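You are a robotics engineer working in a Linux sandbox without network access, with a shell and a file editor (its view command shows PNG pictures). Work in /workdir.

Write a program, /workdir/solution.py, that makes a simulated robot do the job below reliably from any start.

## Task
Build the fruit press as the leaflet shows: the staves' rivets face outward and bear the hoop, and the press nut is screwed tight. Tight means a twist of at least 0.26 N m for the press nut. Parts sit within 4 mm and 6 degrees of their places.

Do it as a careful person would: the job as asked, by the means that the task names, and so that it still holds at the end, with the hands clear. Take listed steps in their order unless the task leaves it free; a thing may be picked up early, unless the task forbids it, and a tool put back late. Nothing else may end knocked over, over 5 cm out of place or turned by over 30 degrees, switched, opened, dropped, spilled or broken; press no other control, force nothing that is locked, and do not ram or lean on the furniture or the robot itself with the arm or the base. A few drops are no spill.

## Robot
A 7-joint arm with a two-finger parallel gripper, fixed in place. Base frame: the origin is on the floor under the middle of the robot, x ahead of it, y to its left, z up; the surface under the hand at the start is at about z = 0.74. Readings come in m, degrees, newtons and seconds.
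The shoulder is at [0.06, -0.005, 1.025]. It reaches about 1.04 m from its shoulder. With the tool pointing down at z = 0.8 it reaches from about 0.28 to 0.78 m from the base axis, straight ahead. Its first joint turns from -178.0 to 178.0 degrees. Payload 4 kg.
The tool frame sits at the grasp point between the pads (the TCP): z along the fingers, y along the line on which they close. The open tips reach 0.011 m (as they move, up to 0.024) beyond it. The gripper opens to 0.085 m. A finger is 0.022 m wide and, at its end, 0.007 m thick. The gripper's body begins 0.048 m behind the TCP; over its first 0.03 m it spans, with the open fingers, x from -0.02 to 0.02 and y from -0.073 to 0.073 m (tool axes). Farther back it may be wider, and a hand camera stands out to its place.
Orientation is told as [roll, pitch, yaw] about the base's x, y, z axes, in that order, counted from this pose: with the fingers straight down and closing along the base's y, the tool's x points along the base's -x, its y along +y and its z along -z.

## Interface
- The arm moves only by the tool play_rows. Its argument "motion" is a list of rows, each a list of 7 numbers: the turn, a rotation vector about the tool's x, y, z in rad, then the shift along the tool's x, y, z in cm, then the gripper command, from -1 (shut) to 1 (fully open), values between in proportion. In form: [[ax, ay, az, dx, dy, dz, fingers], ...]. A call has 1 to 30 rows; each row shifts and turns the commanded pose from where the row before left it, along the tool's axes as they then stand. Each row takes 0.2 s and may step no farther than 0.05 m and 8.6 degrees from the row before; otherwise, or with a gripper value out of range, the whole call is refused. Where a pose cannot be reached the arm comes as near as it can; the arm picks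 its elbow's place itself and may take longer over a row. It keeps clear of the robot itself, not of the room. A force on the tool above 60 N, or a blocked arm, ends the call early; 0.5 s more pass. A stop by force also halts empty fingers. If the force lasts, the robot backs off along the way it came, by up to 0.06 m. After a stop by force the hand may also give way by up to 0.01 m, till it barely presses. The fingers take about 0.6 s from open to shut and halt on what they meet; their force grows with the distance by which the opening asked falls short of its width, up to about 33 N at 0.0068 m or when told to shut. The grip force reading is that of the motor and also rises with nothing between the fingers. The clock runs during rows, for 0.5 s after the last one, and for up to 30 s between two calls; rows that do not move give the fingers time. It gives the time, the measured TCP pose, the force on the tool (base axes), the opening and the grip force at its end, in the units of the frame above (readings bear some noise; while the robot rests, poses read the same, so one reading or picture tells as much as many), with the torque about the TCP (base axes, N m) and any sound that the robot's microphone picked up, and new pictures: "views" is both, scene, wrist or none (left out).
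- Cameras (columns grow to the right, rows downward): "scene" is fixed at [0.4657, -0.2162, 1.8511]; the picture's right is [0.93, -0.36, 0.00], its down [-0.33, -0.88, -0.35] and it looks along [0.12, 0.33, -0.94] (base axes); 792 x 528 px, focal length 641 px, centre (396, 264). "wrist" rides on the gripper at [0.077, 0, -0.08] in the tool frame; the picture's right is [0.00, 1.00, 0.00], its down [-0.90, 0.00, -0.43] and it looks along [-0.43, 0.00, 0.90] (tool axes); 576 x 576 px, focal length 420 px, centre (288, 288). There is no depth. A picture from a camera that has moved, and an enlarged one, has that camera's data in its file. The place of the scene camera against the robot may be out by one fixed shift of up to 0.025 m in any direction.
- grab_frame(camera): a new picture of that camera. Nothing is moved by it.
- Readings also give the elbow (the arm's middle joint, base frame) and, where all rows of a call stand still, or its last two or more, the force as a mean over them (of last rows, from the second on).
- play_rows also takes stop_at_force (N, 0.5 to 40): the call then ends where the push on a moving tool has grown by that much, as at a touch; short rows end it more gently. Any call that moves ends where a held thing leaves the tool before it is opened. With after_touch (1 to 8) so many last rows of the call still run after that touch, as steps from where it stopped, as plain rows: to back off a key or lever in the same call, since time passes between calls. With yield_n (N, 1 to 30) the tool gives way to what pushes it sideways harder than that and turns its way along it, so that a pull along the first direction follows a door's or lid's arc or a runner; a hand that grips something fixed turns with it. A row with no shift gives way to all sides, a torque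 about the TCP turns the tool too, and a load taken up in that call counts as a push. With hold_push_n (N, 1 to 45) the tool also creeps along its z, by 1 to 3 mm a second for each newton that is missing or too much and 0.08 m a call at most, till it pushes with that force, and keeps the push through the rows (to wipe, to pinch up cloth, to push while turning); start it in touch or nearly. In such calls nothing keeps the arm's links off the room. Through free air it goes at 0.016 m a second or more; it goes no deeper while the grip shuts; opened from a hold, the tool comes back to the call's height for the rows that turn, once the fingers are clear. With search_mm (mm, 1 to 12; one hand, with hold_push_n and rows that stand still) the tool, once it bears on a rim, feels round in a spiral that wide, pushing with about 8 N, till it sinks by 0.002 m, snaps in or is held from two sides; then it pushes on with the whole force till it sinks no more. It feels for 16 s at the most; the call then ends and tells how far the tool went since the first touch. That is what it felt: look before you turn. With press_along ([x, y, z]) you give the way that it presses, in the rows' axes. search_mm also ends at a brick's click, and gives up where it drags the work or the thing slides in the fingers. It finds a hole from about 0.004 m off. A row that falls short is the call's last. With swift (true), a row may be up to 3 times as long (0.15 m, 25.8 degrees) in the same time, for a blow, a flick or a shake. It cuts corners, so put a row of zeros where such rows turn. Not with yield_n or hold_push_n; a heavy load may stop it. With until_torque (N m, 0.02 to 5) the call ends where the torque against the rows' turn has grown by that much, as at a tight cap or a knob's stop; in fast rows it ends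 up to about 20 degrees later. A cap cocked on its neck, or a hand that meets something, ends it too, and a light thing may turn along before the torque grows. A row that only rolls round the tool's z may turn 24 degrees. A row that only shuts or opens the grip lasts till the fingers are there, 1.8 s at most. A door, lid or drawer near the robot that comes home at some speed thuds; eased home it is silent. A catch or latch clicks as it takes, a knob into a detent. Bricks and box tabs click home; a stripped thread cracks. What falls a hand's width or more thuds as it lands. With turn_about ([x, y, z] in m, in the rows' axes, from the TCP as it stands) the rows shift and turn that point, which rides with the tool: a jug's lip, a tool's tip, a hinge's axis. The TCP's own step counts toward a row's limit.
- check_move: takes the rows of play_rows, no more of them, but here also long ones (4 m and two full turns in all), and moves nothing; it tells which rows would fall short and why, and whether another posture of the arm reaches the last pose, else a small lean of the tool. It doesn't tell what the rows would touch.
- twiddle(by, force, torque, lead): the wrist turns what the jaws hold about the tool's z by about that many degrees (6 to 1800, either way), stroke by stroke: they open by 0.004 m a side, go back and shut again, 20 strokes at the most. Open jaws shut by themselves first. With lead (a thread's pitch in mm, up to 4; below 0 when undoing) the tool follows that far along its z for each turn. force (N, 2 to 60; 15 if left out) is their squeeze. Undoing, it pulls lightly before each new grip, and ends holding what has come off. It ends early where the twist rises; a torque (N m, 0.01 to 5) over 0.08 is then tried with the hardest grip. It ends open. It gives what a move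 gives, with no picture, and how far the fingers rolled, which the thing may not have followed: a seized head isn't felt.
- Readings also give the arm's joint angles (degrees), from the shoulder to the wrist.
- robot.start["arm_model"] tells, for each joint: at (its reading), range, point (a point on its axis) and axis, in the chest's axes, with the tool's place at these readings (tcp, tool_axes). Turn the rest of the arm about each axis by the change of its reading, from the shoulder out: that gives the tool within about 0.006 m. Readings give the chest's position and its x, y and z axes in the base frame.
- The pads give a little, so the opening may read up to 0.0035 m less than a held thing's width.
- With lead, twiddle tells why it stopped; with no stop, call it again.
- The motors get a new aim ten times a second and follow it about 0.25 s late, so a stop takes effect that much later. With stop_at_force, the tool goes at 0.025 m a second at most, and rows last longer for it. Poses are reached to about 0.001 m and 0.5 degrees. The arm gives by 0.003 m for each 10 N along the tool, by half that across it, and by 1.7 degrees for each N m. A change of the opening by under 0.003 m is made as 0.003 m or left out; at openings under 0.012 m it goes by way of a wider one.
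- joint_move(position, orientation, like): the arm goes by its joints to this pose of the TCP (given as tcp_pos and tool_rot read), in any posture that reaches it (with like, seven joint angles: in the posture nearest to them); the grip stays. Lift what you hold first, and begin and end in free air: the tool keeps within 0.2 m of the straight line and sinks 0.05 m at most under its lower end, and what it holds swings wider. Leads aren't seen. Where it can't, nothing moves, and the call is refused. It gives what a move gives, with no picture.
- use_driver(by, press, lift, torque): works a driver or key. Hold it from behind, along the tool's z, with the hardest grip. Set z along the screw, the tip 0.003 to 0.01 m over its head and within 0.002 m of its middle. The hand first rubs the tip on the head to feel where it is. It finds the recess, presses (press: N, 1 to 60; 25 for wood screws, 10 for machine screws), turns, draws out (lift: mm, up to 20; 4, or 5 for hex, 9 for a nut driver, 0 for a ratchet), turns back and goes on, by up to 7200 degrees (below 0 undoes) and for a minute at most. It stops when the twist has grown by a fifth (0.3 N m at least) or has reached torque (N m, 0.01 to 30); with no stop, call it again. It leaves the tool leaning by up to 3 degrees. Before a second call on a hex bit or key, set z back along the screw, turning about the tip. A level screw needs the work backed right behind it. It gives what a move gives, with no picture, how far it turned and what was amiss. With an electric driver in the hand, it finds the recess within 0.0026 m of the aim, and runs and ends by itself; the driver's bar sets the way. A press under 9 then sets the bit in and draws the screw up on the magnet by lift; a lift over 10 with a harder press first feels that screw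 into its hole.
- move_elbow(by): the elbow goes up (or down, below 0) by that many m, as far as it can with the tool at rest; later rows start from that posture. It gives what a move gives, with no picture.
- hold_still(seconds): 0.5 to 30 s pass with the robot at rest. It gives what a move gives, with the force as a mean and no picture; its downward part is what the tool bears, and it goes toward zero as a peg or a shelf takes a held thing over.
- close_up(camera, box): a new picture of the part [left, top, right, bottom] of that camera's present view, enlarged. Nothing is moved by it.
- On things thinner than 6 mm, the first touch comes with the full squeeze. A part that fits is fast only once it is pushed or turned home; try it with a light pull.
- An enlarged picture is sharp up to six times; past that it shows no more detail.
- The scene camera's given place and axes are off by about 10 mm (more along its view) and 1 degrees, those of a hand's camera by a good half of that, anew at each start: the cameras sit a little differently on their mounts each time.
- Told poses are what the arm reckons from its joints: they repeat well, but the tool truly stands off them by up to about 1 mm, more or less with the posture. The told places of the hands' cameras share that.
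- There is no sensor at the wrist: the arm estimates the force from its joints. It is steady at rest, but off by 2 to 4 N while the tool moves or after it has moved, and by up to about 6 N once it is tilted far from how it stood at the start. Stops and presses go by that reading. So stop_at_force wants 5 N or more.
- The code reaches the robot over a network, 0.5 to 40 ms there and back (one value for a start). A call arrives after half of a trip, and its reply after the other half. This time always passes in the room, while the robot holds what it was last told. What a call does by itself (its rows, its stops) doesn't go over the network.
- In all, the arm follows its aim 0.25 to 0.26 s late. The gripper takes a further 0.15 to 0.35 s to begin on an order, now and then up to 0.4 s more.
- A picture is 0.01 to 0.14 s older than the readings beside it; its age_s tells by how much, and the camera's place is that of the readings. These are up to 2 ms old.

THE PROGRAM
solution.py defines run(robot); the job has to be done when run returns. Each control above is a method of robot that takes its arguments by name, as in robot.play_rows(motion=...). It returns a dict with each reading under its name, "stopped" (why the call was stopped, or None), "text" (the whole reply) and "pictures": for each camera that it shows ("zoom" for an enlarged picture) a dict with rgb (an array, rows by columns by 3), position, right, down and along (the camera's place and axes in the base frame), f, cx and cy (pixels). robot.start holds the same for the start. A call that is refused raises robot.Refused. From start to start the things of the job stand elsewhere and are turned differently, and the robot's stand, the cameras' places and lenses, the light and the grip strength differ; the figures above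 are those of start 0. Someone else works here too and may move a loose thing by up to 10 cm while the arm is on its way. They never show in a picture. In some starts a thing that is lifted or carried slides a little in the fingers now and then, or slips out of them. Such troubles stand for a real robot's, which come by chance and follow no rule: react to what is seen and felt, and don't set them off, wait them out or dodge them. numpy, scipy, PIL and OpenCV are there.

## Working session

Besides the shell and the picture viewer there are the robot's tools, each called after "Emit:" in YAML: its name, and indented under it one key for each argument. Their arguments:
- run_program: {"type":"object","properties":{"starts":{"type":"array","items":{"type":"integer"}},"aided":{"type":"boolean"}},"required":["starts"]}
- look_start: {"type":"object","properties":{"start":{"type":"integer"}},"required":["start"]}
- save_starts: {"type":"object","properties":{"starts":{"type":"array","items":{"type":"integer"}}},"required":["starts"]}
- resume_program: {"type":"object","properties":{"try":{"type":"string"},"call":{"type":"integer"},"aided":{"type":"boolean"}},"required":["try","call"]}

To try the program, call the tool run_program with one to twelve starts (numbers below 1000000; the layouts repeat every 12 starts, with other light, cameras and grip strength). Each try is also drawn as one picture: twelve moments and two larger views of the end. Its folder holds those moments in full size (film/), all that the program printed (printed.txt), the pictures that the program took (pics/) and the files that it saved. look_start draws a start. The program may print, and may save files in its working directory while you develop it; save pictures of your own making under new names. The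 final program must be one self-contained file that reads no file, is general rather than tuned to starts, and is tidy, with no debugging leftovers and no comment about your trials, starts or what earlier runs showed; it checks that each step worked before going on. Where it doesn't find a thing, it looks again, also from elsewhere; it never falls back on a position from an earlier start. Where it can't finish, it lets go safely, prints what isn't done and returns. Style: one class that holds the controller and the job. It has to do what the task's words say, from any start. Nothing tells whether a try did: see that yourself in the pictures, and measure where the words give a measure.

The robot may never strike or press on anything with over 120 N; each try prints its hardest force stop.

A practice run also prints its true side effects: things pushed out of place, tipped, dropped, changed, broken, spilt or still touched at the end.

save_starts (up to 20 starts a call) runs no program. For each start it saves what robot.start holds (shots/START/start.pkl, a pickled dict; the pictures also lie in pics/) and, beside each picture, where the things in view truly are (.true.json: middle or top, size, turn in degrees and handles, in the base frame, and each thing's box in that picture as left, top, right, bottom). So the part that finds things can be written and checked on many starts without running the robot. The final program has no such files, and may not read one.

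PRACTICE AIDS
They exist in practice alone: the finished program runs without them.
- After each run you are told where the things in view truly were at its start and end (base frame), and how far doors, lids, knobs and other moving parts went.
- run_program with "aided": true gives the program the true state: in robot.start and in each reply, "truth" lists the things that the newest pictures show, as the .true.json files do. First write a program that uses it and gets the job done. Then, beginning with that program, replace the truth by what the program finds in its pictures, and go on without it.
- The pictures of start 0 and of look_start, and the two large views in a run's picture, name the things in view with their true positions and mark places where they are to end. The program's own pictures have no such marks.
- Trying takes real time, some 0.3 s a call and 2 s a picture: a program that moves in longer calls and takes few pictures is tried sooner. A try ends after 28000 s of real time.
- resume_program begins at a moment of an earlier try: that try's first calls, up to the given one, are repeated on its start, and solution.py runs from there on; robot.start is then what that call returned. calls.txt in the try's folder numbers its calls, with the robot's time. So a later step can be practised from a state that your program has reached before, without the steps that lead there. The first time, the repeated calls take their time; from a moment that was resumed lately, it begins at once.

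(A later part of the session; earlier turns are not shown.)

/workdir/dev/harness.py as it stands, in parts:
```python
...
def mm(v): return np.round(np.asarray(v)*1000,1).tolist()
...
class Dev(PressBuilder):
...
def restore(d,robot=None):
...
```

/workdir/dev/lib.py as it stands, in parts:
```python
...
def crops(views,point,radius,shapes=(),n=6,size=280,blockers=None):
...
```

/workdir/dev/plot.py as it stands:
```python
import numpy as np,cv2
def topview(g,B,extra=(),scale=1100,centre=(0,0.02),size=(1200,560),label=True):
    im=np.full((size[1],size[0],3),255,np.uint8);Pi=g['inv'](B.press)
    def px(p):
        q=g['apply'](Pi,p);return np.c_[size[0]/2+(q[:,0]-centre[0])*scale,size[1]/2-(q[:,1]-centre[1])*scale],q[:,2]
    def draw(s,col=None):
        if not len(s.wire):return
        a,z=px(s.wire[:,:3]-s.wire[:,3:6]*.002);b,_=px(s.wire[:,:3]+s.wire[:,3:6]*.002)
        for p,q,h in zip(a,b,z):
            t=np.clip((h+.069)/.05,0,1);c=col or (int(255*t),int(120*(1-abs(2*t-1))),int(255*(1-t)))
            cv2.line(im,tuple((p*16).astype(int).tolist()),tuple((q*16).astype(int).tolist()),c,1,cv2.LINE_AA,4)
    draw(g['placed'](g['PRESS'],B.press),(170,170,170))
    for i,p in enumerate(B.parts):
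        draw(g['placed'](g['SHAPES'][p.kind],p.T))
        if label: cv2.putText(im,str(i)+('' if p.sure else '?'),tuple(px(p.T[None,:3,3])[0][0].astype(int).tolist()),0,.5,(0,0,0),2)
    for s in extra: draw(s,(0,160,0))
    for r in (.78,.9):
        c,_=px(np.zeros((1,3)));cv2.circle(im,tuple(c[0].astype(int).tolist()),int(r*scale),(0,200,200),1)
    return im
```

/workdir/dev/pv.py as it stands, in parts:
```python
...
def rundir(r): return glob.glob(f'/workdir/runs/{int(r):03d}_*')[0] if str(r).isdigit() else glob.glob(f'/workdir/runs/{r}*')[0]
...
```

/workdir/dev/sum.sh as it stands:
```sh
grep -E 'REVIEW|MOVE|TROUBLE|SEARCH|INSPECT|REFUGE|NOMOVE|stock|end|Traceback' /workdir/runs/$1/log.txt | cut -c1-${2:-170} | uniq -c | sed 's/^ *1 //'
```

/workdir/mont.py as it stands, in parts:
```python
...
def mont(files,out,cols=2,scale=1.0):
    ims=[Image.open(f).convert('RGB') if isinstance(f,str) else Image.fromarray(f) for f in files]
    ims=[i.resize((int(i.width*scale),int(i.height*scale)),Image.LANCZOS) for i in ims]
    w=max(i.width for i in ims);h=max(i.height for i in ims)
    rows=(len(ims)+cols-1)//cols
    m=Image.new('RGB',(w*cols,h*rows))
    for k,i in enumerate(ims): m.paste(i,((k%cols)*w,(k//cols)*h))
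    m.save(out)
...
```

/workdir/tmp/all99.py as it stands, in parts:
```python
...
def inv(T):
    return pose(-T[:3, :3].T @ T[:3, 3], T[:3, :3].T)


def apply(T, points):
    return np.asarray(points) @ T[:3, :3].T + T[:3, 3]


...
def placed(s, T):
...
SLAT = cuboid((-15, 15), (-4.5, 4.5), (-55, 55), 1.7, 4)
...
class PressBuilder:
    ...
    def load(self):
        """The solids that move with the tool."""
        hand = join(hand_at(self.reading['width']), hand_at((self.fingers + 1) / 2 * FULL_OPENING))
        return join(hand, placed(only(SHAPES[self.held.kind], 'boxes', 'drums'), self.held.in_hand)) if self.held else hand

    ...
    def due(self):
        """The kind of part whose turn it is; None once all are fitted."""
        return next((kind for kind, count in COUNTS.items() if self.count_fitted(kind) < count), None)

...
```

```bash
cd /workdir; ls runs | tail -7; sh dev/sum.sh 023_start24 200 | tail -42
```

```text
022_start23
023_start24
023_start25
023_start28
023_start30
023_start34
023_start35
MOVE stave>flat firm c2.8 w30 g7 l45/49 sure True to [-520.0, -20.0, -57.1] from [-384.2, 94.7, -3.0]
MOVE stave>rack firm c2.7 w30 g7 l25/60 sure True to [-385.0, 95.0, -3.0] from [-519.6, -19.9, -60.0]
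MOVE stave>press firm c1.0 w30 g7 l8/0 sure True to [0.0, 61.5, 33.0] from [-385.2, 88.6, -3.5]
MOVE stave>flat firm c1.5 w30 g7 l4/4 sure False to [-520.0, -20.0, -57.1] from [-291.0, 117.7, -34.4]
MOVE stave>rack firm c2.9 w30 g7 l26/60 sure False to [-385.0, 95.0, -3.0] from [-519.8, -19.9, -60.2]
INSPECT [ 0. -5. -5.  0.] [-385.7, 100.5, -3.3]
MOVE stave>press firm c1.4 w9 g7 l16/15 sure True to [-36.1, -49.8, 33.0] from [-385.9, 100.5, -3.3]
MOVE stave>flat firm c1.9 w30 g7 l28/34 sure False to [-520.0, -20.0, -57.1] from [-144.1, -159.8, -50.6]
TROUBLE 491 RuntimeError('the stave is not where it was')
SEARCH stave 0 [-520.0, -20.0, -60.1]
  stock s509 6 views; new [('stave', 0.69, [-521, -21, -60], 0, 0)] lacking {}
MOVE stave>rack firm c2.9 w30 g7 l25/60 sure False to [-385.0, 95.0, -3.0] from [-520.9, -20.5, -60.3]
INSPECT [ 0. -5. -5.  0.] [-385.2, 94.6, -3.0]
MOVE stave>press firm c1.4 w9 g7 l15/15 sure True to [58.5, -19.0, 33.0] from [-385.1, 94.3, -3.0]
MOVE stave>flat firm c2.0 w30 g7 l0/4 sure False to [-520.0, -20.0, -57.1] from [-360.9, 161.5, -53.6]
MOVE stave>rack firm c2.9 w30 g7 l26/60 sure False to [-385.0, 95.0, -3.0] from [-519.9, -19.4, -60.2]
INSPECT [ 0. -5. -5.  0.] [-384.6, 90.6, -3.2]
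MOVE stave>press firm c1.4 w9 g7 l16/15 sure True to [0.0, -61.5, 33.0] from [-384.2, 90.6, -3.3]
MOVE stave>flat rough c3.4 w46 g7 l20/20 sure False to [-520.0, -20.0, -51.8] from [-367.9, -111.9, -43.5]
SEARCH stave 0 [-520.0, -20.0, -54.8]
  stock s678 6 views; new [('stave', 0.78, [-522, -17, -54], 1, 0)] lacking {}
MOVE stave>rack firm c4.3 w9 g7 l30/60 sure True to [-385.0, 95.0, -3.0] from [-522.5, -16.8, -54.4]
MOVE stave>press firm c1.6 w9 g7 l15/15 sure True to [-58.5, 19.0, 33.0] from [-384.6, 94.9, -3.0]
MOVE stave>flat rough c3.9 w38 g7 l0/0 sure False to [-520.0, -20.0, -53.3] from [-122.3, 74.4, -44.6]
SEARCH stave 0 [-520.0, -20.0, -56.3]
  stock s763 6 views; new [('stave', 0.81, [-518, -22, -54], 1, 0)] lacking {}
MOVE stave>rack firm c4.2 w9 g7 l30/60 sure True to [-385.0, 95.0, -3.0] from [-518.3, -22.2, -54.2]
MOVE stave>press firm c1.7 w9 g7 l15/15 sure True to [36.1, 49.8, 33.0] from [-384.6, 95.4, -3.0]
NOMOVE ['stave'] 27
MOVE block>flat firm c0.8 w22 g7 l1/0 sure True to [-520.0, -20.0, -48.0] from [-317.9, -25.1, -39.5]
NOMOVE ['stave'] 16
  stock s903 22 views; new [] lacking {}
NOMOVE ['stave'] 14
  stock s970 22 views; new [] lacking {}
NOMOVE ['stave'] 14
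  stock s1037 22 views; new [] lacking {}
NOMOVE ['stave'] 14
  stock s1104 22 views; new [] lacking {}
NOMOVE ['stave'] 14
  stock s1171 22 views; new [] lacking {}
NOMOVE ['stave'] 13
CHECKPOINT 1171 end clock 1717.1 real 1909 cpu 331 rss 588 {'play': 1085, 'hold': 169, 'grab': 150, 'clos': 4}
```

```bash
cd /workdir; sh dev/sum.sh 023_start35 200 | tail -25; echo; sh dev/sum.sh 023_start25 420 | tail -22
```

```text
  stock s787 6 views; new [('stave', 0.73, [-91, 1, -48], 0, 0)] lacking {}
NOMOVE ['stave'] 22
MOVE push [11.4, 34.7, -0.0] l40 from [-91.3, 1.0, -48.3]
SEARCH stave 0 [-82.0, 29.5, -49.1]
  stock s815 6 views; new [('stave', 0.73, [-84, 19, -53], 0, 0)] lacking {}
NOMOVE ['stave'] 14
MOVE push [7.7, 20.4, -0.0] l40 from [-84.0, 18.8, -53.4]
SEARCH stave 0 [-78.3, 33.7, -53.5]
  stock s843 6 views; new [('stave', 0.78, [-80, 29, -53], 0, 0)] lacking {}
NOMOVE ['stave'] 14
MOVE push [8.1, 20.3, -0.0] l40 from [-79.6, 28.5, -53.3]
SEARCH stave 0 [-73.7, 43.4, -53.5]
  stock s871 6 views; new [('stave', 0.65, [-75, 37, -53], 0, 0)] lacking {}
NOMOVE ['stave'] 15
  stock s938 22 views; new [] lacking {}
NOMOVE ['stave'] 18
  stock s1005 22 views; new [] lacking {}
NOMOVE ['stave'] 15
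  stock s1072 22 views; new [] lacking {}
NOMOVE ['stave'] 15
  stock s1139 22 views; new [] lacking {}
NOMOVE ['stave'] 14
  stock s1206 22 views; new [] lacking {}
NOMOVE ['stave'] 15
CHECKPOINT 1206 end clock 1873.8 real 2117 cpu 367 rss 550 {'play': 1267, 'hold': 187, 'grab': 155, 'clos': 4}

SEARCH stave 2 [-443.9, -16.8, -52.3]
  stock s1080 22 views; new [('stave', 0.57, [-82, 176, -57], 0, 0)] lacking {}
NOMOVE ['stave'] 18
MOVE push [-0.5, 36.5, -0.0] l40 from [-81.6, 176.5, -57.4]
SEARCH stave 0 [-84.2, 191.7, -57.4]
  stock s1108 6 views; new [('stave', 0.71, [-83, 192, -58], 0, 0)] lacking {}
MOVE stave>flat rough c4.5 w44 g7 l20/20 sure False to [-520.0, -80.0, -55.0] from [-82.9, 191.7, -57.8]
SEARCH stave 0 [-520.0, -80.0, -58.0]
  stock s1143 6 views; new [('stave', 0.75, [-511, -82, -54], 1, 0)] lacking {}
MOVE stave>rack firm c3.4 w9 g7 l30/60 sure True to [-161.0, 5.0, -3.0] from [-510.6, -81.7, -54.3]
MOVE stave>press firm c1.6 w9 g7 l15/15 sure True to [0.0, 61.5, 33.0] from [-161.0, 5.0, -3.0]
REVIEW [('dr', 0.79, 1, 0.0, 1.1, 0.3), ('st', 0.65, 1, 7.5, 0.5, 0.3), ('st', 0.64, 1, 8.4, 0.4, 0.6), ('st', 0.65, 1, 8.5, 0.4, 0.5), ('st', 0.62, 1, 5.0, 0.5, 1.2), ('st', 0.65, 1, 8.3, 0.4, 0.4), ('st', 0.67, 1, 4.7, 0.5, 0.4), ('st', 0.63, 1, 6.2, 0.4, 0.6), ('st', 0.66, 1, 7.7, 0.4, 0.4), ('st', 0.68, 1, 9.3, 0.7, 0.5), ('st', 0.61, 1, 8.7, 0.5, 0.5)]
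MOVE hoop>flat firm c2.6 w4 g7 l15/15 sure True to [-520.0, -80.0, -57.0] from [233.1, 109.8, -48.7]
MOVE hoop>press firm c1.2 w12 g7 l15/15 sure True to [0.0, -0.0, 70.5] from [-520.8, -79.3, -60.0]
MOVE plate>press firm c1.2 w32 g7 l30/30 sure True to [0.0, 0.0, 79.0] from [256.9, -129.1, -41.4]
MOVE block>press firm c0.8 w54 g7 l0/0 sure True to [-1.1, 31.9, 93.0] from [-179.7, -80.0, -39.3]
MOVE block>press firm c0.8 w54 g7 l15/15 sure True to [1.4, -32.1, 93.0] from [-285.7, -150.5, -39.6]
MOVE thrust disc>press firm c1.4 w58 g7 l15/15 sure True to [0.0, -0.0, 117.0] from [380.7, -148.3, -52.1]
MOVE washer>press firm c2.7 w36 g7 l29/30 sure True to [-0.0, 0.0, 129.5] from [377.6, -75.2, -48.6]
MOVE press nut>press firm c1.2 w32 g7 l30/30 sure True to [0.0, 0.0, 152.7] from [474.3, -87.1, -54.4]
REVIEW [('dr', 0.62, 1, 0.0, 1.1, 0.0), ('bl', 0.86, 1, 0.0, 0.4, 0.4), ('pl', 0.84, 1, 0.0, 0.7, 2.3), ('bl', 0.86, 1, 0.0, 0.6, 0.3), ('th', 0.86, 1, 0.0, 0.9, 0.2), ('st', 0.68, 1, 9.1, 0.5, 0.1), ('pr', 0.48, 0, 0.0, 16.4, 0.6), ('st', 0.58, 1, 8.6, 0.8, 1.3), ('st', 0.63, 1, 10.0, 0.4, 1.1), ('st', 0.63, 1, 5.0, 0.5, 1.2), ('st', 0.62, 1, 8.5, 0.4, 0.2), ('st', 0.61, 1, 5.7, 1.3, 0.7), ('wa', 0.9, 1, 0.0, 1.0, 0
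CHECKPOINT 1582 end clock 2378.8 real 2921 cpu 275 rss 580 {'play': 2018, 'hold': 238, 'grab': 162, 'clos': 4}
```

```bash
cd /workdir; grep REVIEW runs/023_start25/log.txt | tail -1; grep -n SCREW runs/023_start25/log.txt; tail -62 runs/023_start25/log.txt | cut -c1-150 | grep -v 'r2  t' | head -50; cat dev/pv2.py dev/pv.py dev/k1.py
```

```text
REVIEW [('dr', 0.62, 1, 0.0, 1.1, 0.0), ('bl', 0.86, 1, 0.0, 0.4, 0.4), ('pl', 0.84, 1, 0.0, 0.7, 2.3), ('bl', 0.86, 1, 0.0, 0.6, 0.3), ('th', 0.86, 1, 0.0, 0.9, 0.2), ('st', 0.68, 1, 9.1, 0.5, 0.1), ('pr', 0.48, 0, 0.0, 16.4, 0.6), ('st', 0.58, 1, 8.6, 0.8, 1.3), ('st', 0.63, 1, 10.0, 0.4, 1.1), ('st', 0.63, 1, 5.0, 0.5, 1.2), ('st', 0.62, 1, 8.5, 0.4, 0.2), ('st', 0.61, 1, 5.7, 1.3, 0.7), ('wa', 0.9, 1, 0.0, 1.0, 0.5), ('st', 0.62, 1, 7.7, 0.8, 0.9), ('st', 0.64, 1, 9.2, 0.7, 0.3), ('ho', 0.78, 1, 0.0, 1.5, 0.3), ('st', 0.63, 1, 10.0, 0.8, 0.5), ('st', 0.68, 1, 8.7, 0.7, 1.0)]
1482:SCREW 152.7
1494:SCREW 150.8
1506:SCREW 149.6
1518:SCREW 148.6
1530:SCREW 148.0
1542:SCREW 147.1
1554:SCREW 145.8
1566:SCREW 144.6
1578:SCREW 144.3
1590:SCREW 143.4
1602:SCREW 142.7
1614:SCREW 141.8
1626:SCREW 140.6
   #1516 r5 stop_a=6 t2268.9 F[-1.0, 0.5, 0.7] Mz-0.03 w46.4 z0.9679  
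   #1517 r1  t2270.5 F[-0.7, 0.4, 0.1] Mz-0.01 w31.9 z0.9684  
   #1518 r30 hold_p=8 until_=0.55 t2277.0 F[-0.6, -0.3, 9.4] Mz0.11 w31.9 z0.9669  
   #1519 r1  t2278.5 F[-0.1, -0.1, 2.1] Mz0.1 w41.3 z0.9669  
   #1520 r3  t2279.7 F[0.8, 0.3, 0.2] Mz0.01 w41.3 z0.982  
CHECKPOINT 1521  clock 2280.6 real 2754 cpu 273 rss 580 {'play': 1889, 'hold': 206, 'grab': 157, 'clos': 4}
SCREW 142.7
   #1522 r25  t2286.2 F[-0.8, 0.7, -0.5] Mz0.07 w46.4 z1.0326  
  p1524 confirm press nut credit 0.85 [-0.1, 0.0, 0.5] [0.0, -0.1, 0.2] 
   #1526 r5 stop_a=8 t2289.7 F[-1.2, 0.6, 1.1] Mz0.1 w46.4 z0.9755  
   #1527 r4 stop_a=6 t2291.0 F[-1.0, 0.2, 0.6] Mz0.14 w46.4 z0.9678  
   #1528 r1  t2292.8 F[0.3, -1.2, 1.2] Mz0.13 w31.9 z0.9681  
   #1529 r30 hold_p=8 until_=0.55 t2299.5 F[2.1, -0.6, 6.9] Mz-0.05 w31.9 z0.9667  
   #1530 r1  t2301.0 F[0.6, 0.1, 0.3] Mz-0.03 w41.3 z0.9666  
   #1531 r3  t2302.1 F[0.3, 0.5, -0.1] Mz-0.07 w41.3 z0.9827  
CHECKPOINT 1532  clock 2303.1 real 2794 cpu 273 rss 580 {'play': 1927, 'hold': 206, 'grab': 158, 'clos': 4}
SCREW 141.8
   #1533 r25  t2308.7 F[-1.1, -0.2, -0.7] Mz-0.1 w46.4 z1.029  
  p1535 confirm press nut credit 0.85 [-0.1, 0.0, 0.7] [0.1, -0.0, 0.0] 
   #1537 r5 stop_a=8 t2312.2 F[0.1, 1.1, 1.0] Mz-0.1 w46.4 z0.9751  
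   #1538 r5 stop_a=6 t2313.7 F[0.1, -0.1, 0.6] Mz-0.12 w46.4 z0.9666  
   #1539 r1  t2315.5 F[1.3, -1.2, 0.5] Mz-0.13 w31.9 z0.9669  
   #1540 r30 hold_p=8 until_=0.55 t2322.8 F[-1.6, -1.1, 6.6] Mz0.11 w31.9 z0.9653  
   #1541 r1  t2324.4 F[-1.0, -0.2, -0.7] Mz-0.01 w41.3 z0.9652  
   #1542 r3  t2325.5 F[-0.2, -0.3, -1.3] Mz-0.05 w41.3 z0.9799  
CHECKPOINT 1543  clock 2326.4 real 2834 cpu 273 rss 580 {'play': 1967, 'hold': 207, 'grab': 158, 'clos': 4}
SCREW 140.6
   #1544 r25  t2332.0 F[-0.4, 0.6, 0.1] Mz0.08 w46.4 z1.0262  
  p1546 confirm press nut credit 0.83 [-0.1, 0.1, 0.6] [0.2, -0.1, -0.0] 
   #1548 r5 stop_a=8 t2335.6 F[-0.3, -0.3, 1.6] Mz0.16 w46.4 z0.9733  
   #1549 r4 stop_a=6 t2336.9 F[0.6, -0.1, 1.9] Mz0.07 w46.4 z0.9667  
   #1550 r1  t2338.0 F[0.8, -1.1, 1.5] Mz0.13 w31.9 z0.9667  
   #1551 r30 hold_p=8 until_=0.55 t2341.3 F[2.4, 0.4, 1.5] Mz0.24 w31.6 z0.9617 stopped in row 12: the torque grew by the amount asked; the commanded 
   hold Mz 0.53
   hold Mz 0.41
   hold Mz 0.54
   hold Mz 0.59
   hold Mz 0.68
   #1565 r1  t2355.1 F[0.0, 0.4, 0.9] Mz0.14 w41.5 z0.9616  
   #1566 r3  t2356.2 F[-0.6, -0.9, -0.4] Mz-0.02 w41.5 z0.9814  
CHECKPOINT 1567  clock 2357.1 real 2905 cpu 273 rss 580 {'play': 2008, 'hold': 235, 'grab': 159, 'clos': 4}
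   #1568 r12  t2360.3 F[0.6, 1.3, 0.9] Mz-0.22 w41.5 z1.0168  
   #1571 r6  t2363.4 F[1.5, 0.9, 0.2] Mz0.08 w41.5 z1.0169  
   #1574 r29  t2370.9 F[0.7, -2.2, 0.7] Mz0.47 w41.5 z1.0516  
   hold Mz 0.47
   #1577 r12  t2375.0 F[0.6, 0.0, -3.1] Mz0.03 w41.5 z1.0516  
   #1580 r5  t2377.8 F[0.5, -0.6, -2.0] Mz0.08 w41.5 z1.0509  
REVIEW [('dr', 0.62, 1, 0.0, 1.1, 0.0), ('bl', 0.86, 1, 0.0, 0.4, 0.4), ('pl', 0.84, 1, 0.0, 0.7, 2.3), ('bl', 0.86, 1, 0.0, 0.6, 0.3), ('th', 0.86, 1
CHECKPOINT 1582 end clock 2378.8 real 2921 cpu 275 rss 580 {'play': 2018, 'hold': 238, 'grab': 162, 'clos': 4}
from pv import *
ims=[]
for a in sys.argv[1:]:
  r,ns=a.split(':')
  for n in ns.split(','):
    v,B=shot(r,n)
    H=placed(SHAPES[B.held.kind],v.tool@B.held.in_hand) if B.held else shape()
    im=overlay(v,[join(*[placed(SHAPES[p.kind],p.T) for p in B.parts if p is not B.held]),placed(PRESS,B.press),H],1.0,join(B.world(),H));cv2.putText(im,str(n),(5,20),0,.7,(255,255,255),2);ims.append(im)
mont(ims,'/workdir/tmp/pv.png',min(4,len(ims)),0.8 if len(ims)>3 else 1)
from lib import *
load('99');exec(open('/workdir/dev/harness.py').read());LOG=lambda *a:None
import glob
def rundir(r): return glob.glob(f'/workdir/runs/{int(r):03d}_*')[0] if str(r).isdigit() else glob.glob(f'/workdir/runs/{r}*')[0]
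def shot(r,n):
    v,d,truth=pickle.load(open(f'{rundir(r)}/ck/p{n}.pkl','rb'));B=restore(d);B.truth=truth;return undumpview(v),B
def overlay(v,shapes,k=1.0,blockers=None):
    im=cv2.resize(v.rgb,None,fx=k,fy=k,interpolation=cv2.INTER_CUBIC)
    for j,s in enumerate(shapes):
        if not len(s.wire):continue
        t=trace(s,v,blockers)
        for p in t.pixels: cv2.circle(im,tuple(int((x+.5)*k*16-8) for x in p),14,[(0,255,0),(0,128,255),(255,0,255),(255,255,0)][j%4],-1,cv2.LINE_AA,4)
    return im
if __name__=='__main__':
    ims=[]
    for n in sys.argv[2:]:
        v,B=shot(sys.argv[1],n)
        H=placed(SHAPES[B.held.kind],v.tool@B.held.in_hand) if B.held else shape()
        im=overlay(v,[join(*[placed(SHAPES[p.kind],p.T) for p in B.parts if p is not B.held]),placed(PRESS,B.press),H],1.0,join(B.world(),H));cv2.putText(im,n,(5,20),0,.7,(255,255,255),2);ims.append(im)
    mont(ims,'/workdir/tmp/pv.png',min(3,len(ims)))
from p1 import *
import plot
ims=[]
for a in sys.argv[1:]:
    s,i=map(int,a.split(':'))
    B=offline(s);d=dataset(s);p=B.parts[i];c=apply(inv(B.press),p.T[:3,3])
    print(s,i,p.kind,np.round(c*1000),'r',np.hypot(*p.T[:2,3]).round(3),'axis',np.round(B.press[:3,:3].T@p.T[:3,2],2),'face',np.round(B.press[:3,:3].T@p.T[:3,1],2),p.sure)
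    ims+=[plot.topview(globals(),B,scale=1500,centre=c[:2],size=(360,360))]+crops(d.views,p.T[:3,3],.1,[placed(SLAT,p.T)],3,360)
mont(ims,'/workdir/tmp/m.png',4)
```

View /workdir/runs/023_start25/film.png

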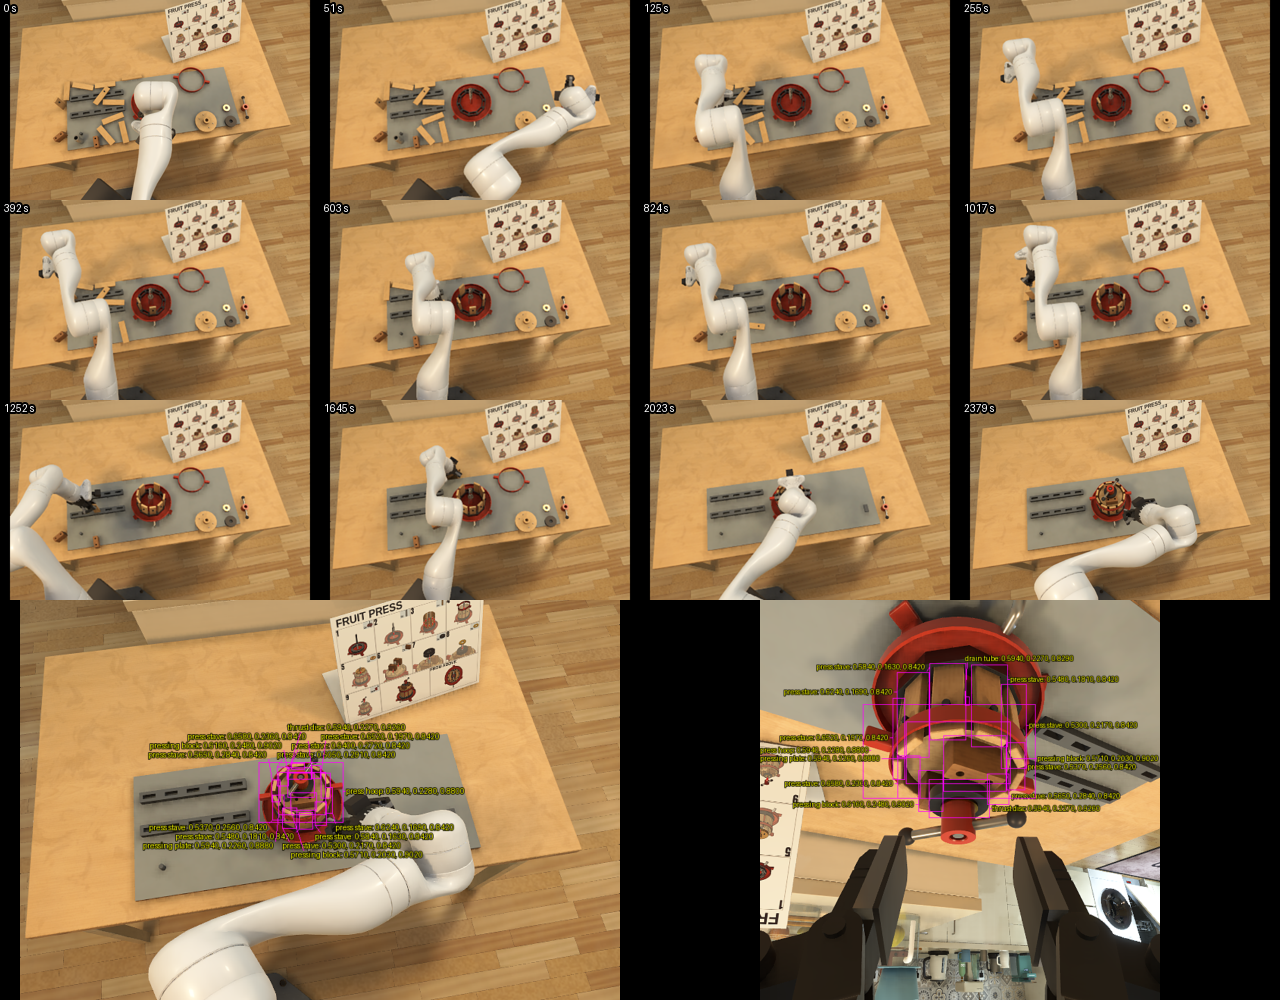

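```bash
cd /workdir/dev; cat plot.py; cat > k4.py <<'EOF'
from pv import *
import plot
from p1 import tell
Dev.checkpoint=lambda *a:None
def state(a):
    r,n=a.split(':');return restore(pickle.load(open(rundir(r)+f'/ck/{n}.pkl','rb')))
if __name__=='__main__':
  ims=[]
  for a in sys.argv[1:]:
    B=state(a)
    for p in [p for p in B.parts if p.kind==B.due() and not p.fitted][:2]:
        c=apply(inv(B.press),p.T[:3,3])
        print(a,p.kind,np.round(c*1000),'r',np.hypot(*p.T[:2,3]).round(3),'axis',np.round(B.press[:3,:3].T@p.T[:3,2],2),'face',np.round(B.press[:3,:3].T@p.T[:3,1],2),p.sure,'robot at',mm(apply(inv(B.press),np.zeros(3))))
        ims+=[plot.topview(globals(),B,scale=1300,centre=c[:2],size=(380,380))]+crops(p.views,p.T[:3,3],.1,[placed(SLAT,p.T)],3,380)
  mont(ims,'/workdir/tmp/m.png',4)
EOF
python3 k4.py 023_start24:1171 023_start35:1206; sh sum.sh 023_start35 200 | grep -B3 -A3 -m4 -E 'push'
```

```text
import numpy as np,cv2
def topview(g,B,extra=(),scale=1100,centre=(0,0.02),size=(1200,560),label=True):
    im=np.full((size[1],size[0],3),255,np.uint8);Pi=g['inv'](B.press)
    def px(p):
        q=g['apply'](Pi,p);return np.c_[size[0]/2+(q[:,0]-centre[0])*scale,size[1]/2-(q[:,1]-centre[1])*scale],q[:,2]
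    def draw(s,col=None):
        if not len(s.wire):return
        a,z=px(s.wire[:,:3]-s.wire[:,3:6]*.002);b,_=px(s.wire[:,:3]+s.wire[:,3:6]*.002)
        for p,q,h in zip(a,b,z):
            t=np.clip((h+.069)/.05,0,1);c=col or (int(255*t),int(120*(1-abs(2*t-1))),int(255*(1-t)))
            cv2.line(im,tuple((p*16).astype(int).tolist()),tuple((q*16).astype(int).tolist()),c,1,cv2.LINE_AA,4)
    draw(g['placed'](g['PRESS'],B.press),(170,170,170))
    for i,p in enumerate(B.parts):
        draw(g['placed'](g['SHAPES'][p.kind],p.T))
        if label: cv2.putText(im,str(i)+('' if p.sure else '?'),tuple(px(p.T[None,:3,3])[0][0].astype(int).tolist()),0,.5,(0,0,0),2)
    for s in extra: draw(s,(0,160,0))
    for r in (.78,.9):
        c,_=px(np.zeros((1,3)));cv2.circle(im,tuple(c[0].astype(int).tolist()),int(r*scale),(0,200,200),1)
    return im
023_start24:1171 stave [-313.  129.  -49.] r 0.66 axis [0.99 0.1  0.08] face [ 0.08  0.02 -1.  ] False robot at [-309.6, -530.2, -808.8]
023_start35:1206 stave [-76.  37. -51.] r 0.571 axis [0.39 0.92 0.  ] face [-0.18  0.07  0.98] False robot at [-10.7, -530.0, -808.6]
INSPECT [ 0. -5. -5.  0.] [-216.9, 94.9, -3.1]
MOVE stave>rack firm c1.6 w30 g7 l0/0 sure False to [-329.0, 5.0, -3.0] from [-216.4, 94.8, -3.1]
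MOVE stave>press firm c1.8 w9 g7 l15/15 sure True to [-58.5, -19.0, 33.0] from [-328.9, 5.5, -3.0]
MOVE push [21.0, -5.7, -0.0] l20 from [-99.3, 4.2, -48.5]
SEARCH stave 0 [-91.4, 1.3, -48.5]
  stock s787 6 views; new [('stave', 0.73, [-91, 1, -48], 0, 0)] lacking {}
NOMOVE ['stave'] 22
MOVE push [11.4, 34.7, -0.0] l40 from [-91.3, 1.0, -48.3]
SEARCH stave 0 [-82.0, 29.5, -49.1]
  stock s815 6 views; new [('stave', 0.73, [-84, 19, -53], 0, 0)] lacking {}
NOMOVE ['stave'] 14
MOVE push [7.7, 20.4, -0.0] l40 from [-84.0, 18.8, -53.4]
SEARCH stave 0 [-78.3, 33.7, -53.5]
  stock s843 6 views; new [('stave', 0.78, [-80, 29, -53], 0, 0)] lacking {}
NOMOVE ['stave'] 14
MOVE push [8.1, 20.3, -0.0] l40 from [-79.6, 28.5, -53.3]
SEARCH stave 0 [-73.7, 43.4, -53.5]
  stock s871 6 views; new [('stave', 0.65, [-75, 37, -53], 0, 0)] lacking {}
NOMOVE ['stave'] 15
```

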